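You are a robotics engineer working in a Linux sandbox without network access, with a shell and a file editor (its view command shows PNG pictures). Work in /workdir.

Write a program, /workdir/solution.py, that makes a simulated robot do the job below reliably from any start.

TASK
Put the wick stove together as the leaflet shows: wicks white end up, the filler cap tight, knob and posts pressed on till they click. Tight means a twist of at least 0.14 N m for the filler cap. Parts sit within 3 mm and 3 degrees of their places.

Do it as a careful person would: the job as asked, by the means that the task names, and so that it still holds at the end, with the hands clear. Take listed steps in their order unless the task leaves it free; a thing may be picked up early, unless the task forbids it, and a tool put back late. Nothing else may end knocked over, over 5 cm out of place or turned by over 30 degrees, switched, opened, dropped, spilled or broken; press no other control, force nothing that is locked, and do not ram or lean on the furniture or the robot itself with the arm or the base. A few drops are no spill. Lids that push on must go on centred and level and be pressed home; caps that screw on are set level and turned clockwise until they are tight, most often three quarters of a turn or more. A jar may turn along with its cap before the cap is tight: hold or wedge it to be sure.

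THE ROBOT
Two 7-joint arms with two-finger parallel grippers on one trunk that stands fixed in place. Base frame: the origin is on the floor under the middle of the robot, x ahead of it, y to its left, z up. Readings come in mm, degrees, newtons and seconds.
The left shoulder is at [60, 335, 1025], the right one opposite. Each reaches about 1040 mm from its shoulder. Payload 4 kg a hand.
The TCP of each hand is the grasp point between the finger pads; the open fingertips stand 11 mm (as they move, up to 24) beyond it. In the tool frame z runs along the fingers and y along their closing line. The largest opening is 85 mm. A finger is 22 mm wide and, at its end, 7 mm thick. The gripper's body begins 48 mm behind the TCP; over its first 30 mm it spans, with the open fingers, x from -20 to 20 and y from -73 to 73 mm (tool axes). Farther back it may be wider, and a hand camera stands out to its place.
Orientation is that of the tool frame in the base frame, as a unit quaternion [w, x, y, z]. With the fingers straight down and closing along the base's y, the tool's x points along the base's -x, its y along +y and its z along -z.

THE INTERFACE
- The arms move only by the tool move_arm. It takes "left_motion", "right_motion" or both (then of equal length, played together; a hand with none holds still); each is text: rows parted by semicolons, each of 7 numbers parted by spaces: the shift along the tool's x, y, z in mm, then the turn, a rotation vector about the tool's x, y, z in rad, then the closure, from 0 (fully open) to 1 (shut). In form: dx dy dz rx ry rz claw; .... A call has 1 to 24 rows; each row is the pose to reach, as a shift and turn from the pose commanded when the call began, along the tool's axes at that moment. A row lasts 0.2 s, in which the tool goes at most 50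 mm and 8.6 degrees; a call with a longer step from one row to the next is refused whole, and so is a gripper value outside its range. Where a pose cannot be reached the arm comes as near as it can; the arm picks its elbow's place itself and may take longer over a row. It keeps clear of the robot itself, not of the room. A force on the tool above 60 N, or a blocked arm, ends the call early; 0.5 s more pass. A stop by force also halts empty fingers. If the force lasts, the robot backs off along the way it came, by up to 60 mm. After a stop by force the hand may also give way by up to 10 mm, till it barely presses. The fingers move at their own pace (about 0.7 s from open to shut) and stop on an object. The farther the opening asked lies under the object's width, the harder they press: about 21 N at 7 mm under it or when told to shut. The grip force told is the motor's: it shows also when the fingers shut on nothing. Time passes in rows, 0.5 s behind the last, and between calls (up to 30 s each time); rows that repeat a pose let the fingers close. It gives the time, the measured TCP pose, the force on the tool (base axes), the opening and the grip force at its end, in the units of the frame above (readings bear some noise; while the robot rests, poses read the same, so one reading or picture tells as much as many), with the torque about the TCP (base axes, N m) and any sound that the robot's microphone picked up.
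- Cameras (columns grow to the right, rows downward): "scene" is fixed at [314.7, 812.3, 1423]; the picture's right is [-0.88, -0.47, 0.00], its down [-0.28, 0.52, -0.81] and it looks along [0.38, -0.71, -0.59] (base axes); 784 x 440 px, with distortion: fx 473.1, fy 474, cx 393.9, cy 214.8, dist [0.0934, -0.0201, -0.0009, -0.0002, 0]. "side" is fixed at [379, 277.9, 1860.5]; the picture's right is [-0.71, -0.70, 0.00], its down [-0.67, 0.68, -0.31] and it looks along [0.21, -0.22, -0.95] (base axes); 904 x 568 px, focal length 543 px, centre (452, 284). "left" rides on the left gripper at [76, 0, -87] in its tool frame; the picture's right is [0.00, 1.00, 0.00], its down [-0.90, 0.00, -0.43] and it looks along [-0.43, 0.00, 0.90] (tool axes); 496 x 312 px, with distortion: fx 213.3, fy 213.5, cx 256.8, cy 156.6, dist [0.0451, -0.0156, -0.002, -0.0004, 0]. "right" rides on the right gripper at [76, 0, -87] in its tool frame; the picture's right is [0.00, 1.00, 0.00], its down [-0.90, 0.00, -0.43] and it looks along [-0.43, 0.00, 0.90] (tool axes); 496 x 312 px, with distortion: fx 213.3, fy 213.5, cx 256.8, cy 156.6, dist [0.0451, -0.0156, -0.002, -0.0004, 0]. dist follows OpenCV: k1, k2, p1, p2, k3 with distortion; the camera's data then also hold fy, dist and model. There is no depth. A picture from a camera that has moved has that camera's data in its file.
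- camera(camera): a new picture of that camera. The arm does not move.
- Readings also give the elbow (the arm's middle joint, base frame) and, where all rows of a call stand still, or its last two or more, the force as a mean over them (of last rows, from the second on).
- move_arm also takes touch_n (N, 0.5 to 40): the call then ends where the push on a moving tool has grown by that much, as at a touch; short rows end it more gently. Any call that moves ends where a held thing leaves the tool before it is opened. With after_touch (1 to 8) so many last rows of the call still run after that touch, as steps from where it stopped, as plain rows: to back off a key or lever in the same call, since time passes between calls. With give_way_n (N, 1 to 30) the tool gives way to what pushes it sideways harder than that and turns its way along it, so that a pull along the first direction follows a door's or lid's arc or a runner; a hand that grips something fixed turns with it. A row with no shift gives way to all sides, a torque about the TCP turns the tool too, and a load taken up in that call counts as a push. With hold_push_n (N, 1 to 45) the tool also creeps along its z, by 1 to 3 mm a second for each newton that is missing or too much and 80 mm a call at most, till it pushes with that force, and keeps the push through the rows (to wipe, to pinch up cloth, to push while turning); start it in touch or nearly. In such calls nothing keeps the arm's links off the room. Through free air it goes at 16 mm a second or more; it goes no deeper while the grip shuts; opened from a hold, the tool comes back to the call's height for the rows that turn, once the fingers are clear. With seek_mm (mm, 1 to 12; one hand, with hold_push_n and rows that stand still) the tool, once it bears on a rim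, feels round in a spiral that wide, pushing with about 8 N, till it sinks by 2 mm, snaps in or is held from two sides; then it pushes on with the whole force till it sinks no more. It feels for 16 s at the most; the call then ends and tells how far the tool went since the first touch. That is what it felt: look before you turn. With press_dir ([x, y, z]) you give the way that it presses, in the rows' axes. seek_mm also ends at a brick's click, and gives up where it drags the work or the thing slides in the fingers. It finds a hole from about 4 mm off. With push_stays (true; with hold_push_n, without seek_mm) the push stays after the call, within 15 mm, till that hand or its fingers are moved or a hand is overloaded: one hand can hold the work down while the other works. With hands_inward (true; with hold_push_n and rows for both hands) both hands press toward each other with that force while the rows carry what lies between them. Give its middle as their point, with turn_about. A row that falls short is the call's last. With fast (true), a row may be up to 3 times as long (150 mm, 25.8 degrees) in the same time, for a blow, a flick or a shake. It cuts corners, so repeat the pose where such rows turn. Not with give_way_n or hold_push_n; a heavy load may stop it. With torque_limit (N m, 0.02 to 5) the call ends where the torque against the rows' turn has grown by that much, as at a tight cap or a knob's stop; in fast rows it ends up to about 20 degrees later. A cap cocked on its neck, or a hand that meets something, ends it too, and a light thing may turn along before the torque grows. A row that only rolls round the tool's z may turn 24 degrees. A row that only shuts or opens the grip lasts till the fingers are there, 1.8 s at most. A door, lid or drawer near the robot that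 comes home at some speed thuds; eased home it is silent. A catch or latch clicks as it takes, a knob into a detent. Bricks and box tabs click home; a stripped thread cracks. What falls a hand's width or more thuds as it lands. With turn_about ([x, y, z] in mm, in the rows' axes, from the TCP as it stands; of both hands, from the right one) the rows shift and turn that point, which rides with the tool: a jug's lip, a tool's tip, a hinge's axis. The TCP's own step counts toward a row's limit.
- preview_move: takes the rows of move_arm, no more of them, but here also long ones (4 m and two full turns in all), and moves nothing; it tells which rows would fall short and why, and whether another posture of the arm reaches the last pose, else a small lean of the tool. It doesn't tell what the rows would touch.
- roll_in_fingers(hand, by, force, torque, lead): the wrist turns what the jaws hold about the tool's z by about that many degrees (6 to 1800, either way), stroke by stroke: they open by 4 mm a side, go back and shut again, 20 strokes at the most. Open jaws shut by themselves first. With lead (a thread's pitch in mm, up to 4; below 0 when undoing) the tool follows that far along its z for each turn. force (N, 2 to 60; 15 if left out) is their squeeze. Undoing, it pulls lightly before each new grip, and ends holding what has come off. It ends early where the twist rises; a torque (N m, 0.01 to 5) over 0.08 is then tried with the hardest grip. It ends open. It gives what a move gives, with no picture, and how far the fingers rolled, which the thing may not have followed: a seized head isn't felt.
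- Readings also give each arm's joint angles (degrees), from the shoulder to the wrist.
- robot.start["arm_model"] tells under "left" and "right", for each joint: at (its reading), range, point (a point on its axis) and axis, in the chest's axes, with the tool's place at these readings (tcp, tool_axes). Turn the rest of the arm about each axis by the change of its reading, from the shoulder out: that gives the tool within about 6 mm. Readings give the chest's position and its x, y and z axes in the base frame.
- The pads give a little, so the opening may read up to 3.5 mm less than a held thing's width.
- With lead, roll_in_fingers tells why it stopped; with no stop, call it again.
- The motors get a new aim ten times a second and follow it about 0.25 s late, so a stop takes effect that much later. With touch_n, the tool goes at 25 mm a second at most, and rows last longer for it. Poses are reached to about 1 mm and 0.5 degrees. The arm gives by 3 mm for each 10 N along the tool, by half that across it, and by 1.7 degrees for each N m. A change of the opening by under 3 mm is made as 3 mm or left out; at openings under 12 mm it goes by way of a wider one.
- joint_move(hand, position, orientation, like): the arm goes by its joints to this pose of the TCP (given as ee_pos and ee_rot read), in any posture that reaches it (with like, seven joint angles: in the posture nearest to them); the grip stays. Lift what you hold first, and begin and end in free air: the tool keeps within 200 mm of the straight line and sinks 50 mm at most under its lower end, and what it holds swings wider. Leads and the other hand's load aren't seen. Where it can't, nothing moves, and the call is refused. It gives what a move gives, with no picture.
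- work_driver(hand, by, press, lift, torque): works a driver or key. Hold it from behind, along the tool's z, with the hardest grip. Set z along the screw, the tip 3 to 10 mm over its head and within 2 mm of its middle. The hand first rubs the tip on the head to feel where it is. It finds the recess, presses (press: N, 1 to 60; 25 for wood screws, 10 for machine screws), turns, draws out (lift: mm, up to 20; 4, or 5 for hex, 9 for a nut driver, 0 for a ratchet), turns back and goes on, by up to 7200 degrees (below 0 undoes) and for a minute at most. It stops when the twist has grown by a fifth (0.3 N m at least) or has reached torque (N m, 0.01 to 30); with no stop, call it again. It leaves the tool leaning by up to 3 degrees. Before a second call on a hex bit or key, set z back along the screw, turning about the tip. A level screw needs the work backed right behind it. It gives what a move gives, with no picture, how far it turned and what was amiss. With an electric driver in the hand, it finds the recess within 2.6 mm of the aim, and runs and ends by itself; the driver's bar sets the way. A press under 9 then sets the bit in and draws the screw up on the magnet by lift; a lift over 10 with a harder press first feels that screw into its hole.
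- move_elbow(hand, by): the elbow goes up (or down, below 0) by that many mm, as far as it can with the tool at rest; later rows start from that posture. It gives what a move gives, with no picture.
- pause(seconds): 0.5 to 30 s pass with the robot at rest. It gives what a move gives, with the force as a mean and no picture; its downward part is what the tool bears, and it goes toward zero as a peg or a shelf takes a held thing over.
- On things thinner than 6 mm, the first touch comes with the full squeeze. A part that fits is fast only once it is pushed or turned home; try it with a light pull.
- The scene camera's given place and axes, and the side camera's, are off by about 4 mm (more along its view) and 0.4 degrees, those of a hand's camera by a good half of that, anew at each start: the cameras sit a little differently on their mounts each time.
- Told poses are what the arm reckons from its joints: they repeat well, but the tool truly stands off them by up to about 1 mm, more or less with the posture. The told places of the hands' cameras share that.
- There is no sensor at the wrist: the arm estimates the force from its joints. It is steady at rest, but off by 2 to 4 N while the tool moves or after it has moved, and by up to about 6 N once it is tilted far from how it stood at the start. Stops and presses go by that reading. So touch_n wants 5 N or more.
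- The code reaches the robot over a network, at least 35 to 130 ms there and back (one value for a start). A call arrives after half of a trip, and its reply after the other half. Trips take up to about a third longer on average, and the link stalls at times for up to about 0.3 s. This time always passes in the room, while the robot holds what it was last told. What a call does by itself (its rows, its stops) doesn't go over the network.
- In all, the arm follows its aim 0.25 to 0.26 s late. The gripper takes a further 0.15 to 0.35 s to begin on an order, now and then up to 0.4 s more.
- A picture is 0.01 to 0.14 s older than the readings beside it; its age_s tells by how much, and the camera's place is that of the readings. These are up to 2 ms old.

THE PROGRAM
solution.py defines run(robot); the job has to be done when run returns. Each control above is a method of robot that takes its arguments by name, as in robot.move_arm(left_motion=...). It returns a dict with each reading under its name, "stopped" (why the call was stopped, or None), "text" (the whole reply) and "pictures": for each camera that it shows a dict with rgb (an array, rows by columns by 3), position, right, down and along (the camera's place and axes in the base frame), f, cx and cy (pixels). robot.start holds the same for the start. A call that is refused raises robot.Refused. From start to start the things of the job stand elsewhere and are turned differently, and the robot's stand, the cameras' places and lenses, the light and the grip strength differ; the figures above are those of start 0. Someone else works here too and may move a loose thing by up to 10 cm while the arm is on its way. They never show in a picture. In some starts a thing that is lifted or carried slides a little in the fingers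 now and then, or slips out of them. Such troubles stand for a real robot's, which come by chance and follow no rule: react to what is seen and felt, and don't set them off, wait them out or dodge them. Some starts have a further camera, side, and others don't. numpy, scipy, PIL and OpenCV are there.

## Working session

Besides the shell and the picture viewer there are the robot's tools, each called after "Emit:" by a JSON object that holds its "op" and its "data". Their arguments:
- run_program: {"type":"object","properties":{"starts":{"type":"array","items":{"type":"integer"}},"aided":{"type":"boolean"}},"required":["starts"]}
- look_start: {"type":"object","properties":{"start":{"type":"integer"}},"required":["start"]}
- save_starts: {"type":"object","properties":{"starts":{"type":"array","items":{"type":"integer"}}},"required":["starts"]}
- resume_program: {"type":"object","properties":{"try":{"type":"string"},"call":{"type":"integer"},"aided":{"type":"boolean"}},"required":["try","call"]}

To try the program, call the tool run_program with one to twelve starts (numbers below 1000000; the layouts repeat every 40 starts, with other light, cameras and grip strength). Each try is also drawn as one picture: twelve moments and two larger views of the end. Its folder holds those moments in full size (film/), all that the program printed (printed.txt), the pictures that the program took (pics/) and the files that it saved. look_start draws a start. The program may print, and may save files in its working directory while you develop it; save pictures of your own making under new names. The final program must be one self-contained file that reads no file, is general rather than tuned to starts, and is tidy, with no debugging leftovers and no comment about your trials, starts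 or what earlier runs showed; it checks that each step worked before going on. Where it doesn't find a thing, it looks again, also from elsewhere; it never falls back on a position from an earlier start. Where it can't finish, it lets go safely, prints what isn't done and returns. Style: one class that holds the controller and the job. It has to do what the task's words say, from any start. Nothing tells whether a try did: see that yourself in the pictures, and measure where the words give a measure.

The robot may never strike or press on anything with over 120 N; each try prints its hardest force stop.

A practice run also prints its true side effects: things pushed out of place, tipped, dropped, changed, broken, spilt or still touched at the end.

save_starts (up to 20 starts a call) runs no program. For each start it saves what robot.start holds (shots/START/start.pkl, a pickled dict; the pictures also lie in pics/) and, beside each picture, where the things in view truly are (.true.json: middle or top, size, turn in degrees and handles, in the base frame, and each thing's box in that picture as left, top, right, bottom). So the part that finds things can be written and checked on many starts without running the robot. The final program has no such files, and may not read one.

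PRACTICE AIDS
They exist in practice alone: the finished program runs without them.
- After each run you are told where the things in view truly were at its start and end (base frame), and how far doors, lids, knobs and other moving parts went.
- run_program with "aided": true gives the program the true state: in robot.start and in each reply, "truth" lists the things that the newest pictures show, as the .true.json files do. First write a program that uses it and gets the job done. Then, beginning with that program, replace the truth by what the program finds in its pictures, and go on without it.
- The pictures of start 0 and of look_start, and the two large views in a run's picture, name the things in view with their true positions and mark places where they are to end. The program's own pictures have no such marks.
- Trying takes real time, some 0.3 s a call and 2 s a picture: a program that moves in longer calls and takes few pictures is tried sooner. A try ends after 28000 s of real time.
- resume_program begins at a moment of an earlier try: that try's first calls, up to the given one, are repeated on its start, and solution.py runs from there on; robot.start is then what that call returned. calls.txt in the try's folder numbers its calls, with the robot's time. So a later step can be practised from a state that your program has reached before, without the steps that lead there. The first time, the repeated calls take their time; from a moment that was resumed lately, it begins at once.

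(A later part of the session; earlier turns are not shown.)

```bash
cd /workdir && ls && cat build.sh && cat src/h_drop.py 2>/dev/null || cat h_drop.py; wc -l src/*
```

```text
base.py
base2.py
both.sh
build.sh
cal0.pkl
cal10.pkl
cal17.pkl
collect.py
dev.py
ed.py
geo.py
h_dev.py
h_drop.py
ims.py
lib.py
m1.py
m2.py
m3.py
m4.py
m5.py
m6.py
m7.py
m8.py
meas.py
mont.py
pics
q1.py
q2.py
q3.py
q4.py
q5.py
q6.py
q7.py
runs
rv.py
shots
solution.py
src
start0
stove17.pkl
t1.py
t2.py
t3.py
v
w1.py
w10.py
w11.py
w12.py
w13.py
w14.py
w15.py
w16.py
w17.py
w18.py
w19.py
w2.py
w3.py
w4.py
w5.py
w6.py
w7.py
w8.py
w9.py
x1.py
x2.py
x3.py
x4.py
x5.py
x6.py
x7.py
y1.py
y2.py
y3.py
y4.py
z1.py
z10.py
z11.py
z12.py
z13.py
z14.py
z2.py
z3.py
z4.py
z5.py
z6.py
z7.py
z8.py
z9.py
#!/bin/sh
cd /workdir
if [ "$1" = final ]; then cat src/*.py > solution.py; elif [ "$1" = drop ]; then cat src/*.py h_dev.py h_drop.py > solution.py; else cat src/*.py h_dev.py > solution.py; fi
python -c "import ast;ast.parse(open('solution.py').read())" && wc -l solution.py


# ================================================================== practice only: drop things on purpose
class Drop(Dev):
    def __init__(s, robot):
        super().__init__(robot)
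        s.rng = np.random.default_rng(int(abs(robot.start['left_ee_pos'][0] * 1000 + robot.start['right_ee_pos'][1] * 10))); s.left = None
        wicks = [st for st in s.steps if st.name == 'wick']
        for st in wicks[3:]: s.steps.remove(st)
    def pick(s, part, plan):
        super().pick(part, plan)
        first = not getattr(part, 'dropped', False); part.dropped = True
        s.left = int(s.rng.integers(3, 9)) if first and s.rng.random() < (0.6 if part.name in ('heat shield', 'pan support', 'outer chimney') else 1) else None
    def call(s, arm, steps, **o):
        if s.left is None or not arm.load or o: return super().call(arm, steps, **o)
        if s.left >= len(steps) - 1:
            s.left -= len(steps) - 1; return super().call(arm, steps, **o)
        n, s.left = max(s.left - 1, 0), None; steps = steps[:n + 4]; load = arm.load
        claw = np.where(np.arange(len(steps)) >= n, 1 - (load.grip.width + 14) / OPEN, 1.0)
        rows = np.c_[steps[:, :3, 3], np.radians(rotation_vector(steps)), claw]
        s.reading = s.robot.move_arm(**{f"{arm.name}_motion": "; ".join(" ".join(f"{v:.4f}" for v in row) for row in rows)})
        load.part.pose = s.tool(arm) @ load.hold; load.part.lost = True; arm.load = None; arm.parked = False; arm.opening = load.grip.width + 14
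        s.note('DROP', load.part.name, middle(load.part) - s.stove.pose[:3, 3])
        raise Missing("it slipped out of the fingers")
    def complete(s, name):
        s.ATTEMPTS = 6
        try: super().complete(name)
        except Trouble as e:
            s.note('GAVE UP', name); print('GAVE UP', name); s.steps.remove(s.open_steps(name)[0])
            bad = max((t for t in s.loose() if t.name == name), key=lambda t: t.setbacks); s.things = [t for t in s.things if t is not bad]
            for a, b in (('inner chimney', 'flame spreader'), ('post', 'pan support')):
                if name == a: s.steps = [st for st in s.steps if st.name != b]
Dev = Drop
  160 src/a_geo.py
  165 src/b_models.py
   55 src/c_robot.py
  144 src/d_views.py
  318 src/e_search.py
  240 src/f_plan.py
  640 src/g_job.py
 1722 total
```

```bash
cd /workdir && cat src/g_job.py | sed -n 1,420p
```

```text
# ------------------------------------------------------------------ the job

class Trouble(Exception):
    """Something went otherwise than planned."""


class Missing(Trouble):
    """A part is not where it was thought to be."""


class StoveAssembly:
    """The controller of both arms, and the job that it does."""

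    ATTEMPTS = 9
    FOUND = 0.18        # the least evidence for a thing in close views
    PRESENT = 0.12      # the least evidence for a thing where it is expected
    TOUCH = 7           # N
    CLICK = 26          # N
    TIGHT = 0.2         # N m
    DETOUR = 18         # what it costs a plan that a part has to be set down once more
    TAPS = [(0, 0), (2, 0), (-2, 0), (0, 1.7), (0, -1.7), (4, 0), (-4, 0)]      # along and across the pads

    def __init__(self, robot):
        self.robot, self.reading = robot, robot.start
        chest = np.array(robot.start["chest position"])
        self.arms = [Record(name=name, side=side, shoulder=chest + [60, 335 * side, 0], parked=False, opening=OPEN,
                            load=None, mount=CAMERA, white=None) for name, side in zip(HANDS, (1, -1))]
        self.things, self.stove, self.bench, self.backdrop = [], None, None, None
        self.steps = [Record(name=name, seat=seat, done=False) for name, seat in STEPS]
        self.outlooks, self.reference, self.stands = [], [], []

    # -------------------------------------------------------------- the steps

    def run(self):
        try:
            self.take_stock()
            for name in dict.fromkeys(step.name for step in self.steps):
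                if MODELS[name].rod:
                    self.find_rods(name)
                while self.open_steps(name):
                    self.complete(name)
        except Exception as trouble:
            print(f"Stopped: {trouble}.")
        self.withdraw()
        left = [step.name for step in self.steps if not step.done]
        print("Not done: " + ", ".join(left) + "." if left else "The stove is put together.")

    def open_steps(self, name):
        return [step for step in self.steps if step.name == name and not step.done]

    def open_seats(self, name):
        return [self.stove.pose @ step.seat for step in self.open_steps(name)]

    def complete(self, name):
        """Work until one more part of a kind is seen to be fitted, finding it anew after each trouble."""
        for _ in range(self.ATTEMPTS):
            part = min((thing for thing in self.loose() if thing.name == name),
                       key=lambda thing: (thing.setbacks > 2, thing.sure, norm(middle(thing) - middle(self.stove))))
            try:
                self.bring(part)
                return self.secure(part)
            except (Trouble, self.robot.Refused) as trouble:
                print(f"{part.name}: {trouble}.")
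                self.empty_hands()
                part.setbacks += 1
                part.sure, part.lost = False, part.lost or isinstance(trouble, Missing) or part.setbacks % 3 == 0
        raise Trouble(f"the {name} could not be fitted")

    def bring(self, part):
        """Get a part onto a seat, laying it down in between if it can't be turned upright in one go."""
        if not part.sure:
            self.locate(part)
        if self.step_of(part):
            return
        plan = self.plan_fitting(part, self.others(part))
        if not plan:
            self.lay_aside(part)
            self.locate(part)
            plan = self.plan_fitting(part, self.others(part))
        if not plan:
            raise Trouble("there is no way to take it")
        self.pick(part, plan)
        self.insert(plan.arm, plan)
        if part.shape.clicks:
            part.fast = self.press(plan.arm)
        self.release(plan.arm)
        self.confirm(part, plan.arm)
        if not (part.shape.clicks or part.shape.sinks):
            self.inspect(part)

    def secure(self, part):
        """Finish the step of a part that is on its seat."""
        step = self.step_of(part)
        if not step:
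            raise Trouble("it doesn't sit on its seat")
        if part.name == "filler cap":
            self.tighten(part)
        elif part.shape.clicks and not part.fast:
            self.press_from_above(part)
        part.seated, part.views, step.done = True, [], True

    def step_of(self, part):
        """The open step on whose seat a part is."""
        for step in self.open_steps(part.name):
            if misfit(part.shape, part.pose, self.stove.pose @ step.seat) < 1:
                return step
        return None

    # -------------------------------------------------------------- what stands where

    def loose(self):
        return [thing for thing in self.things if thing.name in dict(STEPS) and not thing.seated]

    def others(self, part=None):
        return [thing for thing in self.things if thing is not part and not thing.lost]

    def region(self, centre, reach, height=0):
        """The corners of a space to search: on the table round a centre, and up to a height over the board."""
        x, y, level = self.stove.pose[:3, 3]
        low, high = np.clip([centre[:2] - reach, centre[:2] + reach], (x - 255, y - 650), (x + 205, y + 475))
        return np.r_[low, level - BOARD_THICKNESS], np.r_[high, level + height]

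    def everywhere(self, shape, height=0):
        """All the space in which a thing may be: the board for a block, the table for a part."""
        if shape.level:
            return self.region(middle(self.stove) - [45, 0, 0], (155, 375))
        return self.region(middle(self.stove), np.inf, height)

    def take_stock(self):
        """Find the stove, the two blocks with their wicks and posts, and the other parts."""
        self.place_stove(self.find_stove())
        shape, rough = self.stove.shape, self.stove.pose[:3, 3]
        for arm, (x, y) in product(self.arms, [(-70, 400), (100, 340), (100, 120), (-70, 110)]):
            self.outlooks.append(self.outlook([arm], rough[None] + [x, arm.side * y, 0], 410, 10))
        views = self.survey()
        self.place_stove(search(shape, views, rough - [40, 40, 24], rough + [40, 40, 24], [])[0])
        edges = apply(self.stove.pose, shape.edges[:, :3])
        close = [self.look_from(*self.outlook([arm], edges, 270, 25)) for arm in self.arms[::-1]]
        self.place_stove(fitted(shape, self.stove.pose, views + close, [3, 3, 3, 0.01, 0.01, 2]))
        if evidence(shape, self.stove.pose, close) < self.FOUND:
            raise Trouble("the stove isn't where it seemed to be")
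        for name in ("wick rack", "post rack", "heat shield", "pan support", "outer chimney", "inner chimney",
                     "flame spreader", "filler cap", "knob"):
            pose, _ = search(MODELS[name], views, *self.everywhere(MODELS[name]), self.things)
            self.things.append(make_thing(name, pose))

    def find_rods(self, name):
        """Look closely at the block of wicks or posts, and keep views of the bench from before any of them is taken."""
        rack = next(thing for thing in self.things if thing.name == f"{name} rack")
        for _ in range(self.ATTEMPTS):
            try:
                self.locate(rack)
                break
            except Missing:
                rack.lost = True
        else:
            raise Trouble(f"the {name}s are nowhere to be seen")
        rods = [make_thing(name, rack.pose @ shift(*stand)) for stand in STANDS[name]]
        for rod in rods:
            rod.sure, rod.views = True, rack.views
        self.things = [thing for thing in self.things if thing is not rack]
        self.things += [make_thing(f"{name} block", rack.pose), *rods]
        self.stands = [make_thing(name, rod.pose) for rod in rods]
        self.reference = self.survey()

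    def find_stove(self):
        """A rough pose of the stove from the first pictures or, failing that, from new ones."""
        pictures = self.robot.start["pictures"]
        for arm in self.arms:
            self.rest(arm)
        for x in (450, 600, None):
            views = [make_view(pictures[name], camera_pose(pictures[name]), tool, OPEN) for name, tool in
                     [("scene", None)] + [(hand, camera_pose(pictures[hand]) @ inv(CAMERA)) for hand in HANDS]]
            for view in views:
                view.white = board_colour([view])
            pose, score = search(MODELS["stove"], views, [400, -350, 690], [950, 350, 790], [])
            if score > 0.15:
                return pose
            if x:
                for arm in self.arms:
                    self.rest(arm, shift(x, 200 * arm.side, 1100) @ turn(y=-20) @ turn(z=180) @ DOWN)
                pictures = {name: self.robot.camera(camera=name)["pictures"][name] for name in ("scene", *HANDS)}
                for arm in self.arms:
                    self.rest(arm)
        raise Trouble("the stove is nowhere to be seen")

    def place_stove(self, pose):
        board = shift(*pose[:3, 3])
        self.stove, self.backdrop = make_thing("stove", pose), make_thing("backdrop", board)
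        self.bench = make_thing("bench", board)
        self.things = [self.stove, self.bench]

    def locate(self, part):
        """Find a part from close by. A lost one is first looked for in the holes near it, then all round."""
        shape, seats, wide = part.shape, self.open_seats(part.name), []
        if shape.rod and self.find_in_holes(part, seats):
            return
        if part.lost or shape.rod:
            wide = self.survey()
            self.update_others(part, wide)
            near = self.region(middle(part), 130, top(self.stove) - self.stove.pose[2, 3])
            regions = [near] * (not shape.level) + [self.everywhere(shape, 20)] * bool(part.decoys)
            part.pose, _ = max((search(shape, wide, *region, self.others(part), seats, part.decoys)
                                for region in regions), key=lambda pair: pair[1])
            part.lost = False
        part.views = self.look_closely([part])
        height = max(0, bottom(part) - self.stove.pose[2, 3]) + 15 * bool(wide)
        region = self.region(middle(part), 30 if shape.rod else 60, height)
        pose, score = search(shape, part.views + wide * shape.rod, *region, self.others(part), seats, guess=part.pose)
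        self.require(part, score, self.FOUND, "it isn't where it seemed to be")
        if part.name == "post" and abs(pose[2, 2]) < 0.9:
            pose = max(pose, pose @ shape.flip,
                       key=lambda one: sum(glint(one, view) for view in part.views) + one[:3, 2] @ part.heading)
        part.pose, part.sure = shift(z=max(0, -clearance(shape, pose, [self.bench]))) @ pose, True

    @staticmethod
    def require(part, score, least, complaint):
        """Give a place up if too little speaks for the part there; the more often it was missed, the less will do."""
        if score < least * max(0.92 ** len(part.decoys), 0.7):
            part.decoys.append(middle(part))
            raise Missing(complaint)

    def find_in_holes(self, rod, seats):
        """Whether a lost rod stands in one of the empty holes near where it was last."""
        holes = [make_thing(rod.name, pose) for pose in seats] + self.stands
        fellows = [thing for thing in self.others(rod) if thing.name == rod.name]
        holes = [hole for hole in holes
                 if norm((middle(hole) - middle(rod))[:2]) < 45 and clearance(rod.shape, hole.pose, fellows) > 0]
        if not holes:
            return False
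        views, known = self.look_closely(holes), self.others(rod)
        pose, score = max((try_hole(rod.shape, hole.pose, views, known) for hole in holes), key=lambda pair: pair[1])
        if score > self.FOUND:
            rod.pose, rod.views, rod.sure, rod.lost = pose, views, True, False
        return rod.sure

    def update_others(self, part, views):
        """Follow the loose parts that somebody has moved."""
        for thing in self.loose():
            if thing is not part and not thing.shape.rod:
                known = self.others(thing)
                pose, score = search(thing.shape, views, *self.region(middle(thing), 110), known)
                if score > 1.5 * evidence(thing.shape, thing.pose, views, 0, known):
                    thing.pose, thing.sure = pose, False

    # -------------------------------------------------------------- looking

    def outlook(self, arms, target, distance, *wishes):
        for extra in (0, 60, 140):
            found = plan_look(arms, target, distance + extra, self.others() + [self.backdrop], *wishes)
            if found:
                return found
        raise Trouble("it is out of the hands' sight")

    def survey(self):
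        """Views of the whole bench, always from the same places. The first ones also calibrate the cameras."""
        shots = []
        for arm, tool in self.outlooks:
            self.travel(arm, tool, OPEN)
            shots.append(self.shoot(arm))
        for arm in self.arms:
            if arm.white is None:
                own = [shot for shot in shots if shot.arm is arm]
                arm.mount = calibrate([shot.picture for shot in own], own[0].opening)
                arm.white = board_colour([self.develop(shot) for shot in own])
        views = [self.develop(shot) for shot in shots]
        for view in views:
            view.trust = np.where(shows_table(view, self.bench), 1, 0.4).astype(np.float16)
        for view, old in zip(views, self.reference):
            view.before = old, self.stove.pose[2, 3] + 28
        return views

    def look_closely(self, things):
        """Views of some things from new sides.

        A knob or cap gets four, which show its ends; all else gets two. A block is seen across its rows of rods.
        """
        shape, pose, views = things[0].shape, things[0].pose, things[0].views[-1:]
        points = np.concatenate([apply(thing.pose, shape.points if shape.level else shape.spots) for thing in things])
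        axis, count = (pose[:3, 2], 4) if shape.mouth else (pose[:3, 0] if shape.level else None, 2)
        for _ in range(count):
            place = self.outlook(self.arms, points, 175 + 0.4 * np.ptp(points, axis=0).max(), 30, views, axis)
            views.append(self.look_from(*place))
        return views[-count:]

    def look_from(self, arm, tool):
        self.travel(arm, tool, OPEN)
        return self.look(arm)

    def look(self, arm):
        return self.develop(self.shoot(arm))

    def shoot(self, arm):
        picture = self.robot.camera(camera=arm.name)["pictures"][arm.name]
        tool = camera_pose(picture) @ inv(CAMERA)
        tool[:3, 3] = self.tool(arm)[:3, 3]
        return Record(arm=arm, picture=picture, tool=tool, opening=self.width(arm))

    @staticmethod
    def develop(shot):
        view = make_view(shot.picture, shot.tool @ shot.arm.mount, shot.tool, shot.opening)
        view.white = shot.arm.white
        return view

    def register(self, view):
        """The small motion that takes the stove as it is known to the stove as one view shows it."""
        guides = [self.stove] + [thing for thing in self.things if thing.seated]
        return fit(guides, [view], [1.2, 1.2, 0.4, 0.1, 0.1, 0.3], blockers=self.others())

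    def sight(self, arm, view):
        """See how the load sits in the fingers, which let it slide and swivel; one held by its wall droops, too."""
        tool, load = self.tool(arm), arm.load
        shape, known, wall = load.part.shape, self.others(load.part), bool(load.grip.y)
        pads = tool @ shift(z=fingertip(load.grip.width) - load.grip.depth)
        pivot = shift(*pads[:3, 3]) @ swing(tool[:3, 2], -UP) @ shift(*-tool[:3, 3]) @ tool
        blind = shape.rod and angle(view.eye - load.part.pose[:3, 3], UP) < 7
        sigma = [0.3, 0.2, 0.1, 0.2, 0.15, 0.4] if blind else [0.6, 0.2, 0.9, 0.4 + 0.8 * wall, 2, 0.4]
        slide, droop, swivel = grid(span(0, 16, 4), span(-9 * wall, 9 * wall, 1.5), span(-6 * wall, 6 * wall, 2)).T
        poses = shift(z=-slide) @ pivot @ turn(droop, swivel) @ inv(pivot) @ tool @ load.hold
        odds = np.maximum(1 - slide / (10 if shape.rod else 34), 0.68) - abs(droop) / 100 - abs(swivel) / 200
        best = np.argsort(-evidence(shape, poses, [view], 2, known, 2) * odds)[:6]
        options = dict(reaches=(6, 4, 3, 2, 1.5, 1.5), blockers=known, pivot=pivot)
        poses = np.array([fitted(shape, pose, [view], sigma, **options) for pose in poses[best]])
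        scores = evidence(shape, poses, [view], 0, known)
        if shape.radius > 45 and not shape.rod and scores.max() < 0.15:
            raise Trouble("it has turned in the fingers")
        load.part.pose = poses[np.argmax(scores * odds[best])]
        load.hold = inv(tool) @ load.part.pose

    def confirm(self, part, arm):
        """See where a part that was just let go has come to rest."""
        view, known = self.look(arm), self.others(part)
        motion = self.register(view)
        pose = fitted(part.shape, motion @ part.pose, [view], [1, 1, 1, 1, 1, 0.5], blockers=known)
        part.pose, part.views = inv(motion) @ pose, [view]
        if not part.fast and presence(part.shape, pose, [view], known) < self.PRESENT:
            raise Missing("it can't be seen on its seat")

    def inspect(self, part):
        """Look at a part on its seat from two more sides, which show if it sits askew or beside its hole."""
        shape, views, known = part.shape, self.look_closely([part]), self.others(part)
        if shape.rod:
            if try_hole(shape, part.pose, views, known)[1] < self.FOUND:
                raise Missing("it isn't in its hole")
            return
        region = self.region(middle(part), 20, bottom(part) - self.stove.pose[2, 3] + 15)
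        pose, _ = search(shape, views, *region, known, [part.pose])
        if min(misfit(shape, pose, place) for place in [part.pose] + self.open_seats(part.name)) > 1:
            raise Trouble("it sits askew")

    # -------------------------------------------------------------- handling parts

    def plan(self, part, targets, tolls, drops, known):
        """A plan that keeps well off the back of the table or, failing that, one that doesn't."""
        return (plan_transfer(self.arms, part, targets, tolls, drops, known + [self.backdrop])
                or plan_transfer(self.arms, part, targets, tolls, drops, known))

    def plan_fitting(self, part, known):
        """The plan for the first open seat that is easy to get to, or else the best one."""
        plans = []
        for seat in self.open_seats(part.name):
            plans += filter(None, [self.plan(part, [seat], [0], part.shape.drops, known)])
            if plans and plans[-1].cost < 3.5:
                break
        return min(plans, key=lambda plan: plan.cost, default=None)

    def pick(self, part, plan):
        """Take a last look at a part from just behind the grasp, then take it."""
        arm, shape, known = plan.arm, part.shape, self.others(part)
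        self.travel(arm, plan.pose @ plan.grasp @ shift(z=-HOVER), plan.opening)
        view = self.look(arm)
        sigma = [1.5, 1.5, 0.5, 1, 1, 1] if abs(plan.pose[2, 2]) > 0.995 else [1.5, 1.5, 1.5, 2, 2, 2]
        part.pose = fitted(shape, plan.pose, [view] + part.views, sigma, blockers=known)
        self.require(part, presence(shape, part.pose, [view], known), self.PRESENT, "it is no longer in its place")
        grasp = part.pose @ plan.grasp
        self.go(arm, grasp @ shift(z=-HOVER + 10))
        if self.go(arm, grasp, 4, self.TOUCH) and norm((self.tool(arm) - grasp)[:3, 3]) > 2.5:
            self.go(arm, grasp @ shift(z=-HOVER))
            raise Missing("the fingers met something on their way")
        if shape.rod and abs(part.pose[2, 2]) < 0.3:      # it lies, and is pinched best from the ground up
            self.go(arm, shift(z=-4) @ grasp, 1, self.TOUCH)
            self.go(arm, shift(z=0.5) @ self.tool(arm))
        x, _, z = (inv(self.tool(arm)) @ grasp)[:3, 3]
        self.set_fingers(arm, 0)
        if not self.holds(arm, plan.grip):
            self.set_fingers(arm, max(plan.opening, self.width(arm) + 6))
            self.go(arm, grasp @ shift(z=-HOVER))
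            raise Missing("the fingers missed it")
        arm.load = Record(part=part, grip=plan.grip, hold=shift(x, 0, z) @ inv(plan.grasp), home=self.tool(arm))
        part.heading = np.zeros(3)

    def holds(self, arm, grip):
        return self.width(arm) > 1 and abs(self.width(arm) - grip.width) < 3.5

    @staticmethod
    def carrying(arm, pose, height=0):
        """The tool pose that has the load at a height over a pose."""
        return shift(z=height) @ pose @ inv(arm.load.hold)

    def insert(self, arm, plan):
        """Line the load up over its seat by sight and lower it by feel, trying a little aside if it meets the rim."""
        part, shape = arm.load.part, arm.load.part.shape
        over = shift(z=shape.rise) @ plan.goal
        self.travel(arm, self.carrying(arm, over))
        for _ in range(2):
            if shape.rod:
                self.go(arm, self.carrying(arm, plan_showing(arm, over, self.others(part))), 10)
            view = self.look(arm)
            self.sight(arm, view)
            ray = part.pose[:3, 3] - view.eye
            self.go(arm, self.carrying(arm, over), 10)
            self.go(arm, self.carrying(arm, plan.goal, shape.entry + 7), 4, self.TOUCH)
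            view = self.look(arm)
            if plan.grip.y:
                self.sight(arm, view)
            goal = self.register(view) @ plan.goal
            across = self.tool(arm)[:3, 1]
            for x, y in self.TAPS:
```

```bash
cd /workdir && cat src/g_job.py | sed -n 420,640p
```

```text
            for x, y in self.TAPS:
                aim = shift(*x * np.cross(across, UP) + y * across) @ goal
                self.go(arm, self.carrying(arm, aim, shape.entry + 4), 5, self.TOUCH)
                self.go(arm, self.carrying(arm, aim, plan.drop or -8), 1.3, self.TOUCH)
                height = (part.pose - goal)[2, 3]
                if height < plan.drop + (8 if shape.rod else 3):
                    part.pose = plan.goal
                    return
                if shape.rod and -12 < height - shape.entry < 18 and abs(height - shape.entry) > 2.5:
                    arm.load.hold = inv(self.tool(arm)) @ shift(*ray * (shape.entry - height) / ray[2]) @ part.pose
                self.go(arm, shift(z=4) @ self.tool(arm))
            self.go(arm, self.carrying(arm, over), 10)
        raise Trouble("it doesn't go onto its seat")

    def press(self, arm):
        """Push straight down from a light touch; tells whether that gave a click."""
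        load, pose = arm.load, arm.load and arm.load.part.pose
        firm = self.go(arm, shift(z=-21) @ self.tool(arm), 1, self.CLICK)
        clicked = "snap" in self.reading["text"]
        if load:
            load.part.pose, heading = pose, (load.home @ load.hold)[:3, 2]
            if firm and not clicked and load.part.shape.rod and heading[2] < 0.9:
                load.part.heading = -heading
                raise Trouble("it is the wrong way up")
        return clicked

    def release(self, arm):
        """Take the push off the load, let go of it and draw back."""
        load, arm.load = arm.load, None
        push = self.reading[f"{arm.name}_contact_force"][2]
        if push > 5:
            self.call(arm, inv(self.tool(arm)) @ shift(z=[0.7 * (push - 3)] * 2) @ self.tool(arm))
        self.set_fingers(arm, load.grip.release)
        self.go(arm, self.tool(arm) @ shift(z=-HOVER), 10)

    def plan_aside(self, part):
        """The plan to set a part down on a free spot, if possible so that it can go to its seat from there."""
        shape, known, plans = part.shape, self.others(part), []
        crowd = [thing for thing in known if thing is not self.bench]
        spots = self.stove.pose[:3, 3] + np.r_[grid(span(-160, 60, 20), span(-380, 360, 20), [0]),
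                                               grid(span(-160, 60, 20), span(-580, -520, 20), [-BOARD_THICKNESS])]
        merits = separation(crowd, spots + 15 * UP, shape.radius + 70) - norm(spots[:, :2] - [560, 0], axis=1) / 20
        turns = np.array([*turn(z=np.arange(0, 360, 45)) @ turn(y=90)] + [np.eye(4)] * (not shape.rod))
        rests = shift(z=-apply(turns, shape.points - shape.middle)[..., 2].min(1)) @ turns @ shift(*-shape.middle)
        while merits.max() > shape.radius / 2 and not any(plan.cost < self.DETOUR for plan in plans):
            spot = spots[merits.argmax()]
            merits[norm(spots - spot, axis=1) < 170] = 0
            targets = shift(*spot) @ rests
            onward = [self.plan_fitting(make_thing(part.name, pose), known) for pose in targets]
            tolls = np.where(clearance(shape, targets, crowd) < 10, np.inf,
                             [plan.cost if plan else self.DETOUR for plan in onward])
            plans += filter(None, [self.plan(part, targets, tolls, (0,) if shape.rod else (0, 4, 8), known)])
        return min(plans, key=lambda plan: plan.cost, default=None)

    def lay_aside(self, part):
        plan = self.plan_aside(part)
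        if not plan:
            raise Trouble("there is no way to take it")
        self.pick(part, plan)
        self.set_down(plan.arm, self.carrying(plan.arm, plan.goal, plan.drop))

    def set_down(self, arm, tool):
        self.travel(arm, shift(z=15) @ tool)
        self.go(arm, shift(z=-4) @ tool, 1.3, self.TOUCH)
        self.release(arm)

    def upright_tool(self, part, height, opening, stroke=0):
        """The arm and upright tool pose that suit best to work on a part, with the fingertips at a height on it."""
        centre = shift(*apply(part.pose, height * UP[None])[0])
        tools = centre @ turn(z=np.arange(0, 360, 5)) @ DOWN @ shift(z=-fingertip(opening))
        swept = tools[:, None] @ turn(z=span(0, stroke, 30))
        gaps = room(swept, opening + 10, self.others(part)).min(1)
        costs = [effort(arm, swept, HOVER).max(1) + crowding(gaps) - gaps / 10 + 0.3 * arm.parked for arm in self.arms]
        which, index = np.unravel_index(np.argmin(costs), np.shape(costs))
        if np.isinf(costs[which][index]):
            raise Trouble("it is out of reach")
        return self.arms[which], tools[index]

    def press_from_above(self, part):
        """Press a part home with the fingertips on its shoulder."""
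        pin = 6 * part.shape.rod
        arm, tool = self.upright_tool(part, part.shape.clicks + 3, pin)
        self.travel(arm, shift(z=HOVER) @ tool, pin and 24)
        self.go(arm, tool, 4, self.TOUCH)
        self.set_fingers(arm, 0)
        self.go(arm, shift(z=-9) @ tool, 1.3, self.TOUCH)
        part.fast = self.press(arm)
        self.go(arm, shift(z=8) @ tool)
        self.set_fingers(arm, pin and 24)
        self.go(arm, shift(z=HOVER) @ tool)
        if not part.fast:
            raise Trouble("it doesn't click")

    def tighten(self, cap):
        """Screw the cap down in short strokes, which keep the fingers off the burner, till it stands three twists."""
        seat = self.stove.pose @ shift(*NECK, 90)
        cap.pose = seat
        arm, tool = self.upright_tool(cap, -2, 30, 65)
        self.travel(arm, shift(z=HOVER) @ tool, 42)
        tool = self.register(self.look(arm)) @ tool
        self.go(arm, shift(z=HOVER - 10) @ tool)
        if self.go(arm, tool, 4, self.TOUCH):
            raise Trouble("the fingers met something on their way")
        stops = 0
        for _ in range(32):
            self.reading = self.robot.roll_in_fingers(hand=arm.name, by=60, force=20, torque=self.TIGHT, lead=2)
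            stops = stops + 1 if self.reading["stopped"] else 0
            self.set_fingers(arm, 39)
            self.go(arm, tool)
            if stops == 3:
                break
        self.go(arm, shift(z=HOVER) @ tool)
        if stops < 3:
            raise Trouble("it doesn't come tight")
        cap.pose = shift(z=-6) @ seat
        self.confirm(cap, arm)

    def empty_hands(self):
        """Set back whatever a hand still holds or, failing that, lower it onto what is under it."""
        for arm in self.arms:
            with suppress(Trouble):
                if arm.load:
                    self.set_down(arm, arm.load.home)
            with suppress(Trouble):
                if arm.load:
                    drop = bottom(arm.load.part) - bottom(self.stove) + BOARD_THICKNESS
                    self.go(arm, shift(z=-drop) @ self.tool(arm), 4, self.TOUCH)
            if arm.load:
                self.release(arm)

    def withdraw(self):
        try:
            self.empty_hands()
            for arm in self.arms:
                self.park(arm)
        except (Trouble, self.robot.Refused) as trouble:
            print(f"A hand is not clear: {trouble}.")

    # -------------------------------------------------------------- moving

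    def tool(self, arm):
        pose = shift(*self.reading[f"{arm.name}_ee_pos"])
        pose[:3, :3] = Rotation.from_quat(np.roll(self.reading[f"{arm.name}_ee_rot"], -1)).as_matrix()
        return pose

    def width(self, arm):
        return self.reading[f"{arm.name}_grip_width"]

    def call(self, arm, steps, **options):
        """One call of move_arm, with steps from where the tool is. Notices when the load is gone."""
        rows = np.c_[steps[:, :3, 3], np.radians(rotation_vector(steps)), np.full(len(steps), 1 - arm.opening / OPEN)]
        text = "; ".join(" ".join(f"{value:.4f}" for value in row) for row in rows)
        self.reading = self.robot.move_arm(**{f"{arm.name}_motion": text}, **options)
        arm.parked, stopped = False, self.reading["stopped"] or ""
        if arm.load:
            arm.load.part.pose = self.tool(arm) @ arm.load.hold
            if "left the tool" in stopped or not self.holds(arm, arm.load.grip):
                arm.load.part.lost, arm.load = True, None
                raise Missing("it slipped out of the fingers")
        return stopped

    def follow(self, arm, tools, touch=None):
        """Pass through tool poses and come to rest. Tells whether a touch of that many N ended the move."""
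        options = {"touch_n": touch} if touch else {}
        for first in range(0, len(tools), 23):
            leg = tools[first:first + 23]
            stopped = self.call(arm, inv(self.tool(arm)) @ np.r_[leg, leg[-1:]], **options)
            if touch and "as much as was asked" in stopped:
                return True
            if stopped or norm((self.tool(arm) - leg[-1])[:3, 3]) > 12 + (touch or 0) / 2:
                raise Trouble("the arm didn't get there")
        return False

    def go(self, arm, goal, step=35, touch=None):
        return self.follow(arm, interpolate(arm, [self.tool(arm), goal], step), touch)

    def set_fingers(self, arm, opening):
        arm.opening = opening
        self.call(arm, np.array([np.eye(4)] * 2))

    def travel(self, arm, goal, opening=None):
        """Rise, cross over everything, and come down with care. Loose parts may have been moved to anywhere."""
        for other in self.arms:
            if other is not arm:
                self.park(other)
        load = arm.load
        opening = self.width(arm) if opening is None else opening
        known = self.others(load and load.part)
        floor = max([top(thing) for thing in self.loose() if not (thing.shape.rod or thing.lost)]
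                    + [self.stove.pose[2, 3] + thing.shape.height * thing.lost for thing in self.things])
        points = apply(load.hold, load.part.shape.points) if load else np.zeros((0, 3))
        for caution in ((floor, MARGIN if load and load.part.shape.rod else 30), (0, MARGIN)):
            route = plan_route(arm, self.tool(arm), goal, max(opening, self.width(arm)), points, known, *caution)
            if strain(arm.shoulder, route[1:]).max() < np.inf:
                break
        if route[0, 2, 3] > self.tool(arm)[2, 3] + 1:
            self.go(arm, route[0], 20 if load else 35)
        arm.opening = arm.opening if load else opening
        self.follow(arm, interpolate(arm, [self.tool(arm), *route[1:]], 35))
        if route[-1, 2, 3] > goal[2, 3] + 1 and self.go(arm, goal, 20, 10):
            raise Trouble("the hand met something on its way")

    @staticmethod
    def resting_pose(arm):
        return shift(380, 480 * arm.side, 1080) @ turn(z=180) @ DOWN

    def park(self, arm):
        if not arm.parked:
            self.travel(arm, self.resting_pose(arm), OPEN)
            self.rest(arm)

    def rest(self, arm, tool=None):
        """Go by the joints, through free air, to a posture with the elbow up and the wrist unwound."""
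        arm.parked, tool = tool is None, self.resting_pose(arm) if tool is None else tool
        orientation = np.roll(Rotation.from_matrix(tool[:3, :3]).as_quat(), 1)
        self.reading = self.robot.joint_move(hand=arm.name, position=tool[:3, 3].tolist(),
                                             orientation=orientation.tolist(), like=[0, 10, 0, 90, 0, 80, 0])


def run(robot):
    StoveAssembly(robot).run()
```

```bash
cd /workdir && cat h_dev.py && cat rv.py && cat ed.py && cat w3.py
```

```text
# ================================================================== development wrapper
import pickle, time, traceback
np.set_printoptions(precision=1, suppress=True, linewidth=250)
_N = {'stove wick': 'wick', 'wick knob': 'knob', 'support post': 'post'}
def _truth(r):
    t = r.get('truth') or []
    return t['things'] if isinstance(t, dict) else t
class _Proxy:
    def __init__(s, robot, dev): s._r, s._d, s.start, s.Refused, s.n = robot, dev, robot.start, robot.Refused, 0
    def __getattr__(s, name):
        def f(**k):
            s.n += 1
            try: r = getattr(s._r, name)(**k)
            except s.Refused as e: s._d.note('REFUSED', name, e); raise
            if name == 'camera': s._d.truth = _truth(r); s._d.npic += 1; return r
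            h = k.get('hand') or ('left' if 'left_motion' in k else 'right')
            extra = [l[:170].replace('the force on the tool changed by as much as was asked', 'TOUCH').split('; the commanded')[0] for l in r['text'].split('\n') if not l.startswith(('t:', 'left_', 'right_', 'chest', 'left joints', 'right joints'))]
            s._d.calls.write(f"{s.n} t{r['t']} {name[:5]} {h[0]} n{k.get(h+'_motion','').count(';')+1} {({a:b for a,b in k.items() if 'motion' not in a and a not in ('hand','position','orientation','like')} or '')} p{r[h+'_ee_pos']} F{r[h+'_contact_force']} w{r[h+'_grip_width']} f{r[h+'_finger_force']} J{np.round(r[h+'_joint angles']).astype(int).tolist()} {extra or ''}\n")
            odd = [e for e in extra if 'TOUCH' not in e and not e.startswith(('fingers rolled', 'strokes'))]
            if odd: s._d.note('   !', odd)
            return r
        return f
class Dev(StoveAssembly):
    def __init__(s, robot):
        s.log, s.calls, s.truth, s.npic, s.rec, s.stack = open('log.txt', 'w', 1), open('moves.txt', 'w', 1), [], 0, [], []
        super().__init__(_Proxy(robot, s))
    def note(s, *a):
        print(f"{s.robot.n}/{s.npic}", *a, file=s.log); print('#', *a, file=s.calls)
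    def err(s, t):
        c = [u for u in s.truth if _N.get(u['name'], u['name']) == t.name]
        if not c: return ''
        P = apply(t.pose, t.shape.points); m = (P.min(0) + P.max(0)) / 2; u = min(c, key=lambda u: norm(m - u['centre']))
        return f"err{m-u['centre']} T{angle(t.pose[:3,2],UP):.0f}/{u['tilt']}"
    def state(s): return [(t.name, t.pose, t.seated, t.lost) for t in s.things]
    def shoot(s, arm):
        sh = super().shoot(arm); L = arm.load
        s.rec.append(dict(k=s.npic, why=tuple(s.stack), hand=arm.name, tool=sh.tool, opening=sh.opening, things=s.state(), truth=s.truth, load=L and (L.part.name, L.hold, L.grip), part=[t is getattr(s, 'cur', None) for t in s.things + [getattr(s, 'cur', None)]].index(True)))
        return sh
def _wrap(name, after):
    def f(s, *a, **k):
        s.stack.append(name); t0 = time.process_time()
        if name in ('bring', 'locate'): s.cur = a[0]
        try: r = getattr(StoveAssembly, name)(s, *a, **k)
        except Trouble as e:
            if not getattr(e, 'told', 0): s.note('TROUBLE', '>'.join(s.stack), e, _last); e.told = 1
            raise
        finally: s.stack.pop()
        m = after and after(s, r, *a)
        if m: s.note(' ' * len(s.stack) + name, m + (f' cpu{time.process_time()-t0:.0f}' if time.process_time() - t0 > 6 else ''))
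        return r
    setattr(Dev, name, f)
_last = {'ev': 0}
def _spy(name):
    g = globals()[name]
    def f(*a, **k):
        r = g(*a, **k)
        if name == 'search': _last['s'] = round(float(r[1]), 2); _found[0] = r[0]
        elif np.ndim(r) == 0: _last['ev'] = round(float(r), 2)
        return r
    globals()[name] = f
_spy('search'); _spy('presence')
def _m(M, at): return f"{apply(M,at[None])[0]-at}r{rotation_vector(M)}"
_wrap('take_stock', lambda s, r: f"S{s.stove.pose[:3,3]} yaw{rotation_vector(s.stove.pose)[2]:.1f} " )
_wrap('locate', lambda s, r, p: f"{p.name} {middle(p)-s.stove.pose[:3,3]} T{angle(p.pose[:3,2],UP):.0f} {_last} {s.err(p)}")
_wrap('plan_aside', lambda s, p, t: 'none' if not p else f"{p.arm.name} c{p.cost:.1f} o{p.opening} pitch{angle(p.grasp[:3,2],-UP):.0f} at{p.grasp[:3,3]} to{p.goal[:3,3]-s.stove.pose[:3,3]} drop{p.drop}")
_wrap('plan_fitting', lambda s, p, t, *a: 'lay_aside' not in s.stack and (f"{t.name} none" if not p else f"{t.name} {p.arm.name} c{p.cost:.1f} w{p.grip.width}/{p.opening} pitch{angle(p.grasp[:3,2],-UP):.0f} at{p.grasp[:3,3]} drop{p.drop}"))
_wrap('pick', lambda s, r, p, pl: f"ev{_last['ev']} moved{(p.pose-pl.pose)[:3,3]} w{s.width(pl.arm)} f{s.reading[pl.arm.name+'_finger_force']} {s.err(p)}")
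def _sight(s, arm, view):
    h = arm.load.hold; s.rec[-1]['why'] += ('sight',); s.stack.append('sight'); M = StoveAssembly.sight(s, arm, view); s.stack.pop(); p = arm.load.part
    s.note(f"   sight hold{_m(arm.load.hold@inv(h),h[:3,3])} {s.err(p)}"); return M
Dev.sight = _sight
_wrap('register', lambda s, M, v: s.stack[-1] == 'insert' and f"{_m(M,s.cur.pose[:3,3])} {s.err(s.cur)}")
def _go(s, arm, goal, step=35, touch=None):
    r = StoveAssembly.go(s, arm, goal, step, touch)
    if step == 1.3 and s.stack[-1] == 'insert': s.note(f"   tap {r} z{s.cur.pose[2,3]-s.stove.pose[2,3]:.1f} F{s.reading[arm.name+'_contact_force']}")
    return r
Dev.go = _go
_wrap('insert', None)
_wrap('inspect', lambda s, r, p: f"{_last}" if p.shape.rod else f"{_last} misfit{min(misfit(p.shape,_found[0],x) for x in [p.pose]+s.open_seats(p.name)):.2f} {s.err(make_thing(p.name,_found[0]))}")
_found = [None]
_wrap('press', lambda s, r, arm: f"{r} F{s.reading[arm.name+'_contact_force']}")
_wrap('confirm', lambda s, r, p, arm: f"ev{_last['ev']} misfit{min(misfit(p.shape,p.pose,s.stove.pose@st.seat) for st in s.open_steps(p.name)):.2f} {s.err(p)}")
def _tb(name):
    g = getattr(Dev, name)
    def f(s, *a, **k):
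        try: return g(s, *a, **k)
        except (Trouble, s.robot.Refused): raise
        except Exception: s.note(traceback.format_exc()); raise
    setattr(Dev, name, f)
for _n in ('complete', 'take_stock', 'find_rods'): _tb(_n)
_wrap('find_in_holes', lambda s, r, *a: f"{r} {_last}")
for _n in ('survey', 'bring', 'secure', 'look_closely', 'travel', 'park', 'release', 'empty_hands', 'update_others'): _wrap(_n, None)
for _n in ('tighten', 'press_from_above', 'lay_aside'): _wrap(_n, lambda s, r, *a: 'done')
def run(robot):
    s = Dev(robot); t0 = time.time()
    try: s.run()
    except Exception: s.note(traceback.format_exc()); print(traceback.format_exc()[-600:])
    s.note(f"END t{s.reading['t']} real{time.time()-t0:.0f} cpu{time.process_time():.0f} mem{__import__('resource').getrusage(0).ru_maxrss>>10}")
    pickle.dump(dict(rec=s.rec, mount={a.name: a.mount for a in s.arms}, white={a.name: a.white for a in s.arms}, things=s.state()), open('rec.pkl', 'wb'))
from dev import *
import json,os
from PIL import Image
class Run:
    def __init__(s,tag):
        s.dir=sorted(glob.glob(f'runs/{tag}')+glob.glob(f'runs/{tag}_*'))[0]; s.d=pickle.load(open(s.dir+'/rec.pkl','rb'))
        s.files=[f for f in sorted(glob.glob(s.dir+'/pics/*.png'),key=lambda f:int(os.path.basename(f).split('_')[0])) if not os.path.basename(f).startswith('000_')]
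        s.rec={r['k']:r for r in s.d['rec']}; s.cache={}
    def pic(s,k):
        f=s.files[k-1]; p=json.load(open(f[:-4]+'.json')); p['rgb']=np.array(Image.open(f).convert('RGB')); return p
    def view(s,k):
        if k not in s.cache:
            r=s.rec[k]; v=make_view(s.pic(k),r['tool']@s.d['mount'][r['hand']],r['tool'],r['opening']); v.white=s.d['white'][r['hand']]; s.cache[k]=v
        return s.cache[k]
    def things(s,k):
        out=[]
        for n,p,seated,lost in s.rec[k]['things']:
            t=make_thing(n,p); t.seated,t.lost=seated,lost; out.append(t)
        return out
    def part(s,k): return s.things(k)[s.rec[k]['part']]
    def true(s,k,t):
        c=[u for u in s.rec[k]['truth'] if NAME.get(u['name'],u['name'])==t.name]
        return min(c,key=lambda u:norm(middle(t)-u['centre'])) if c else None
    def crop(s,k,w=90,size=260,over=True,X=None):
        t=s.part(k); return label(show(s.view(k),[(t.shape,t.pose)]*over,middle(t) if X is None else X,w,size),f"{k} {s.rec[k]['why'][-1]}")
def sheet(ims,n=6,f='v/a.png'):
    ims=list(ims); ims+=[ims[0]*0]*(-len(ims)%n); cv2.imwrite(f,np.vstack([np.hstack(ims[i:i+n]) for i in range(0,len(ims),n)]))
"""helpers to edit the sources"""
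import re
def sub(f,a,b,n=1):
    p='/workdir/'+(f if '.' in f else [x for x in __import__('glob').glob('src/*.py',root_dir='/workdir') if x.startswith('src/'+f)][0]); s=open(p).read()
    assert s.count(a)>=1,('missing',a[:60]); assert n==0 or s.count(a)==n,('count',s.count(a),a[:60])
    open(p,'w').write(s.replace(a,b))
def redef(f,name,new):
    """replace a function or method (with what follows up to the next def at the same or lower indent)"""
    p='/workdir/'+[x for x in __import__('glob').glob('src/*.py',root_dir='/workdir') if x.startswith('src/'+f)][0]; s=open(p).read()
    m=re.search(r'^( *)(@[\w()=]+\n *)?def '+name+r'\(',s,re.M); ind=len(m.group(1)); lines=s[m.start():].split('\n'); k=2 if m.group(2) else 1
    while k<len(lines) and (not lines[k].strip() or len(lines[k])-len(lines[k].lstrip())>ind): k+=1
    while not lines[k-1].strip(): k-=1
    old='\n'.join(lines[:k]); rest=s[m.start()+len(old):]
    if not new: rest=rest.lstrip('\n')
    open(p,'w').write(s[:m.start()]+new.strip('\n')+rest)
from rv import *
import time,sys
def state(tag,k):
    R=Run(tag); T=R.things(k); part=T[R.rec[k]['part']]
    arms=[Record(name=n,side=s,shoulder=np.array([60,335*s,1025.]),parked=False,mount=R.d['mount'][n]) for n,s in(('left',1),('right',-1))]
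    J=object.__new__(StoveAssembly); J.arms=arms; J.things=T; J.stove=T[0]; J.bench=T[1]; J.backdrop=make_thing('backdrop',shift(*T[0].pose[:3,3]))
    J.steps=[Record(name=n,seat=s,done=any(t.seated and t.name==n and misfit(t.shape,t.pose,T[0].pose@s)<2 for t in T)) for n,s in STEPS]
    return J,part
def desc(p): return p and f"{p.arm.name} c{p.cost:.1f} o{p.opening} pitch{angle(p.grasp[:3,2],-UP):.0f} at{p.grasp[:3,3]} drop{p.drop}"
if __name__=='__main__':
  for tag,k in [('021_start2',103),('021_start7',70),('021_start7',96),('021_start7',117),('021_start7',160),('021_start7',201),('021_start18',143),('021_start18',154),('021_start11',112)]:
    J,part=state(tag,k); part.lost=False; t0=time.time(); p=J.plan_fitting(part,J.others(part)); print(tag,k,part.name,middle(part)-J.stove.pose[:3,3],part.pose[:3,2],len(J.open_seats(part.name)),desc(p),f'{time.time()-t0:.0f}s')
```

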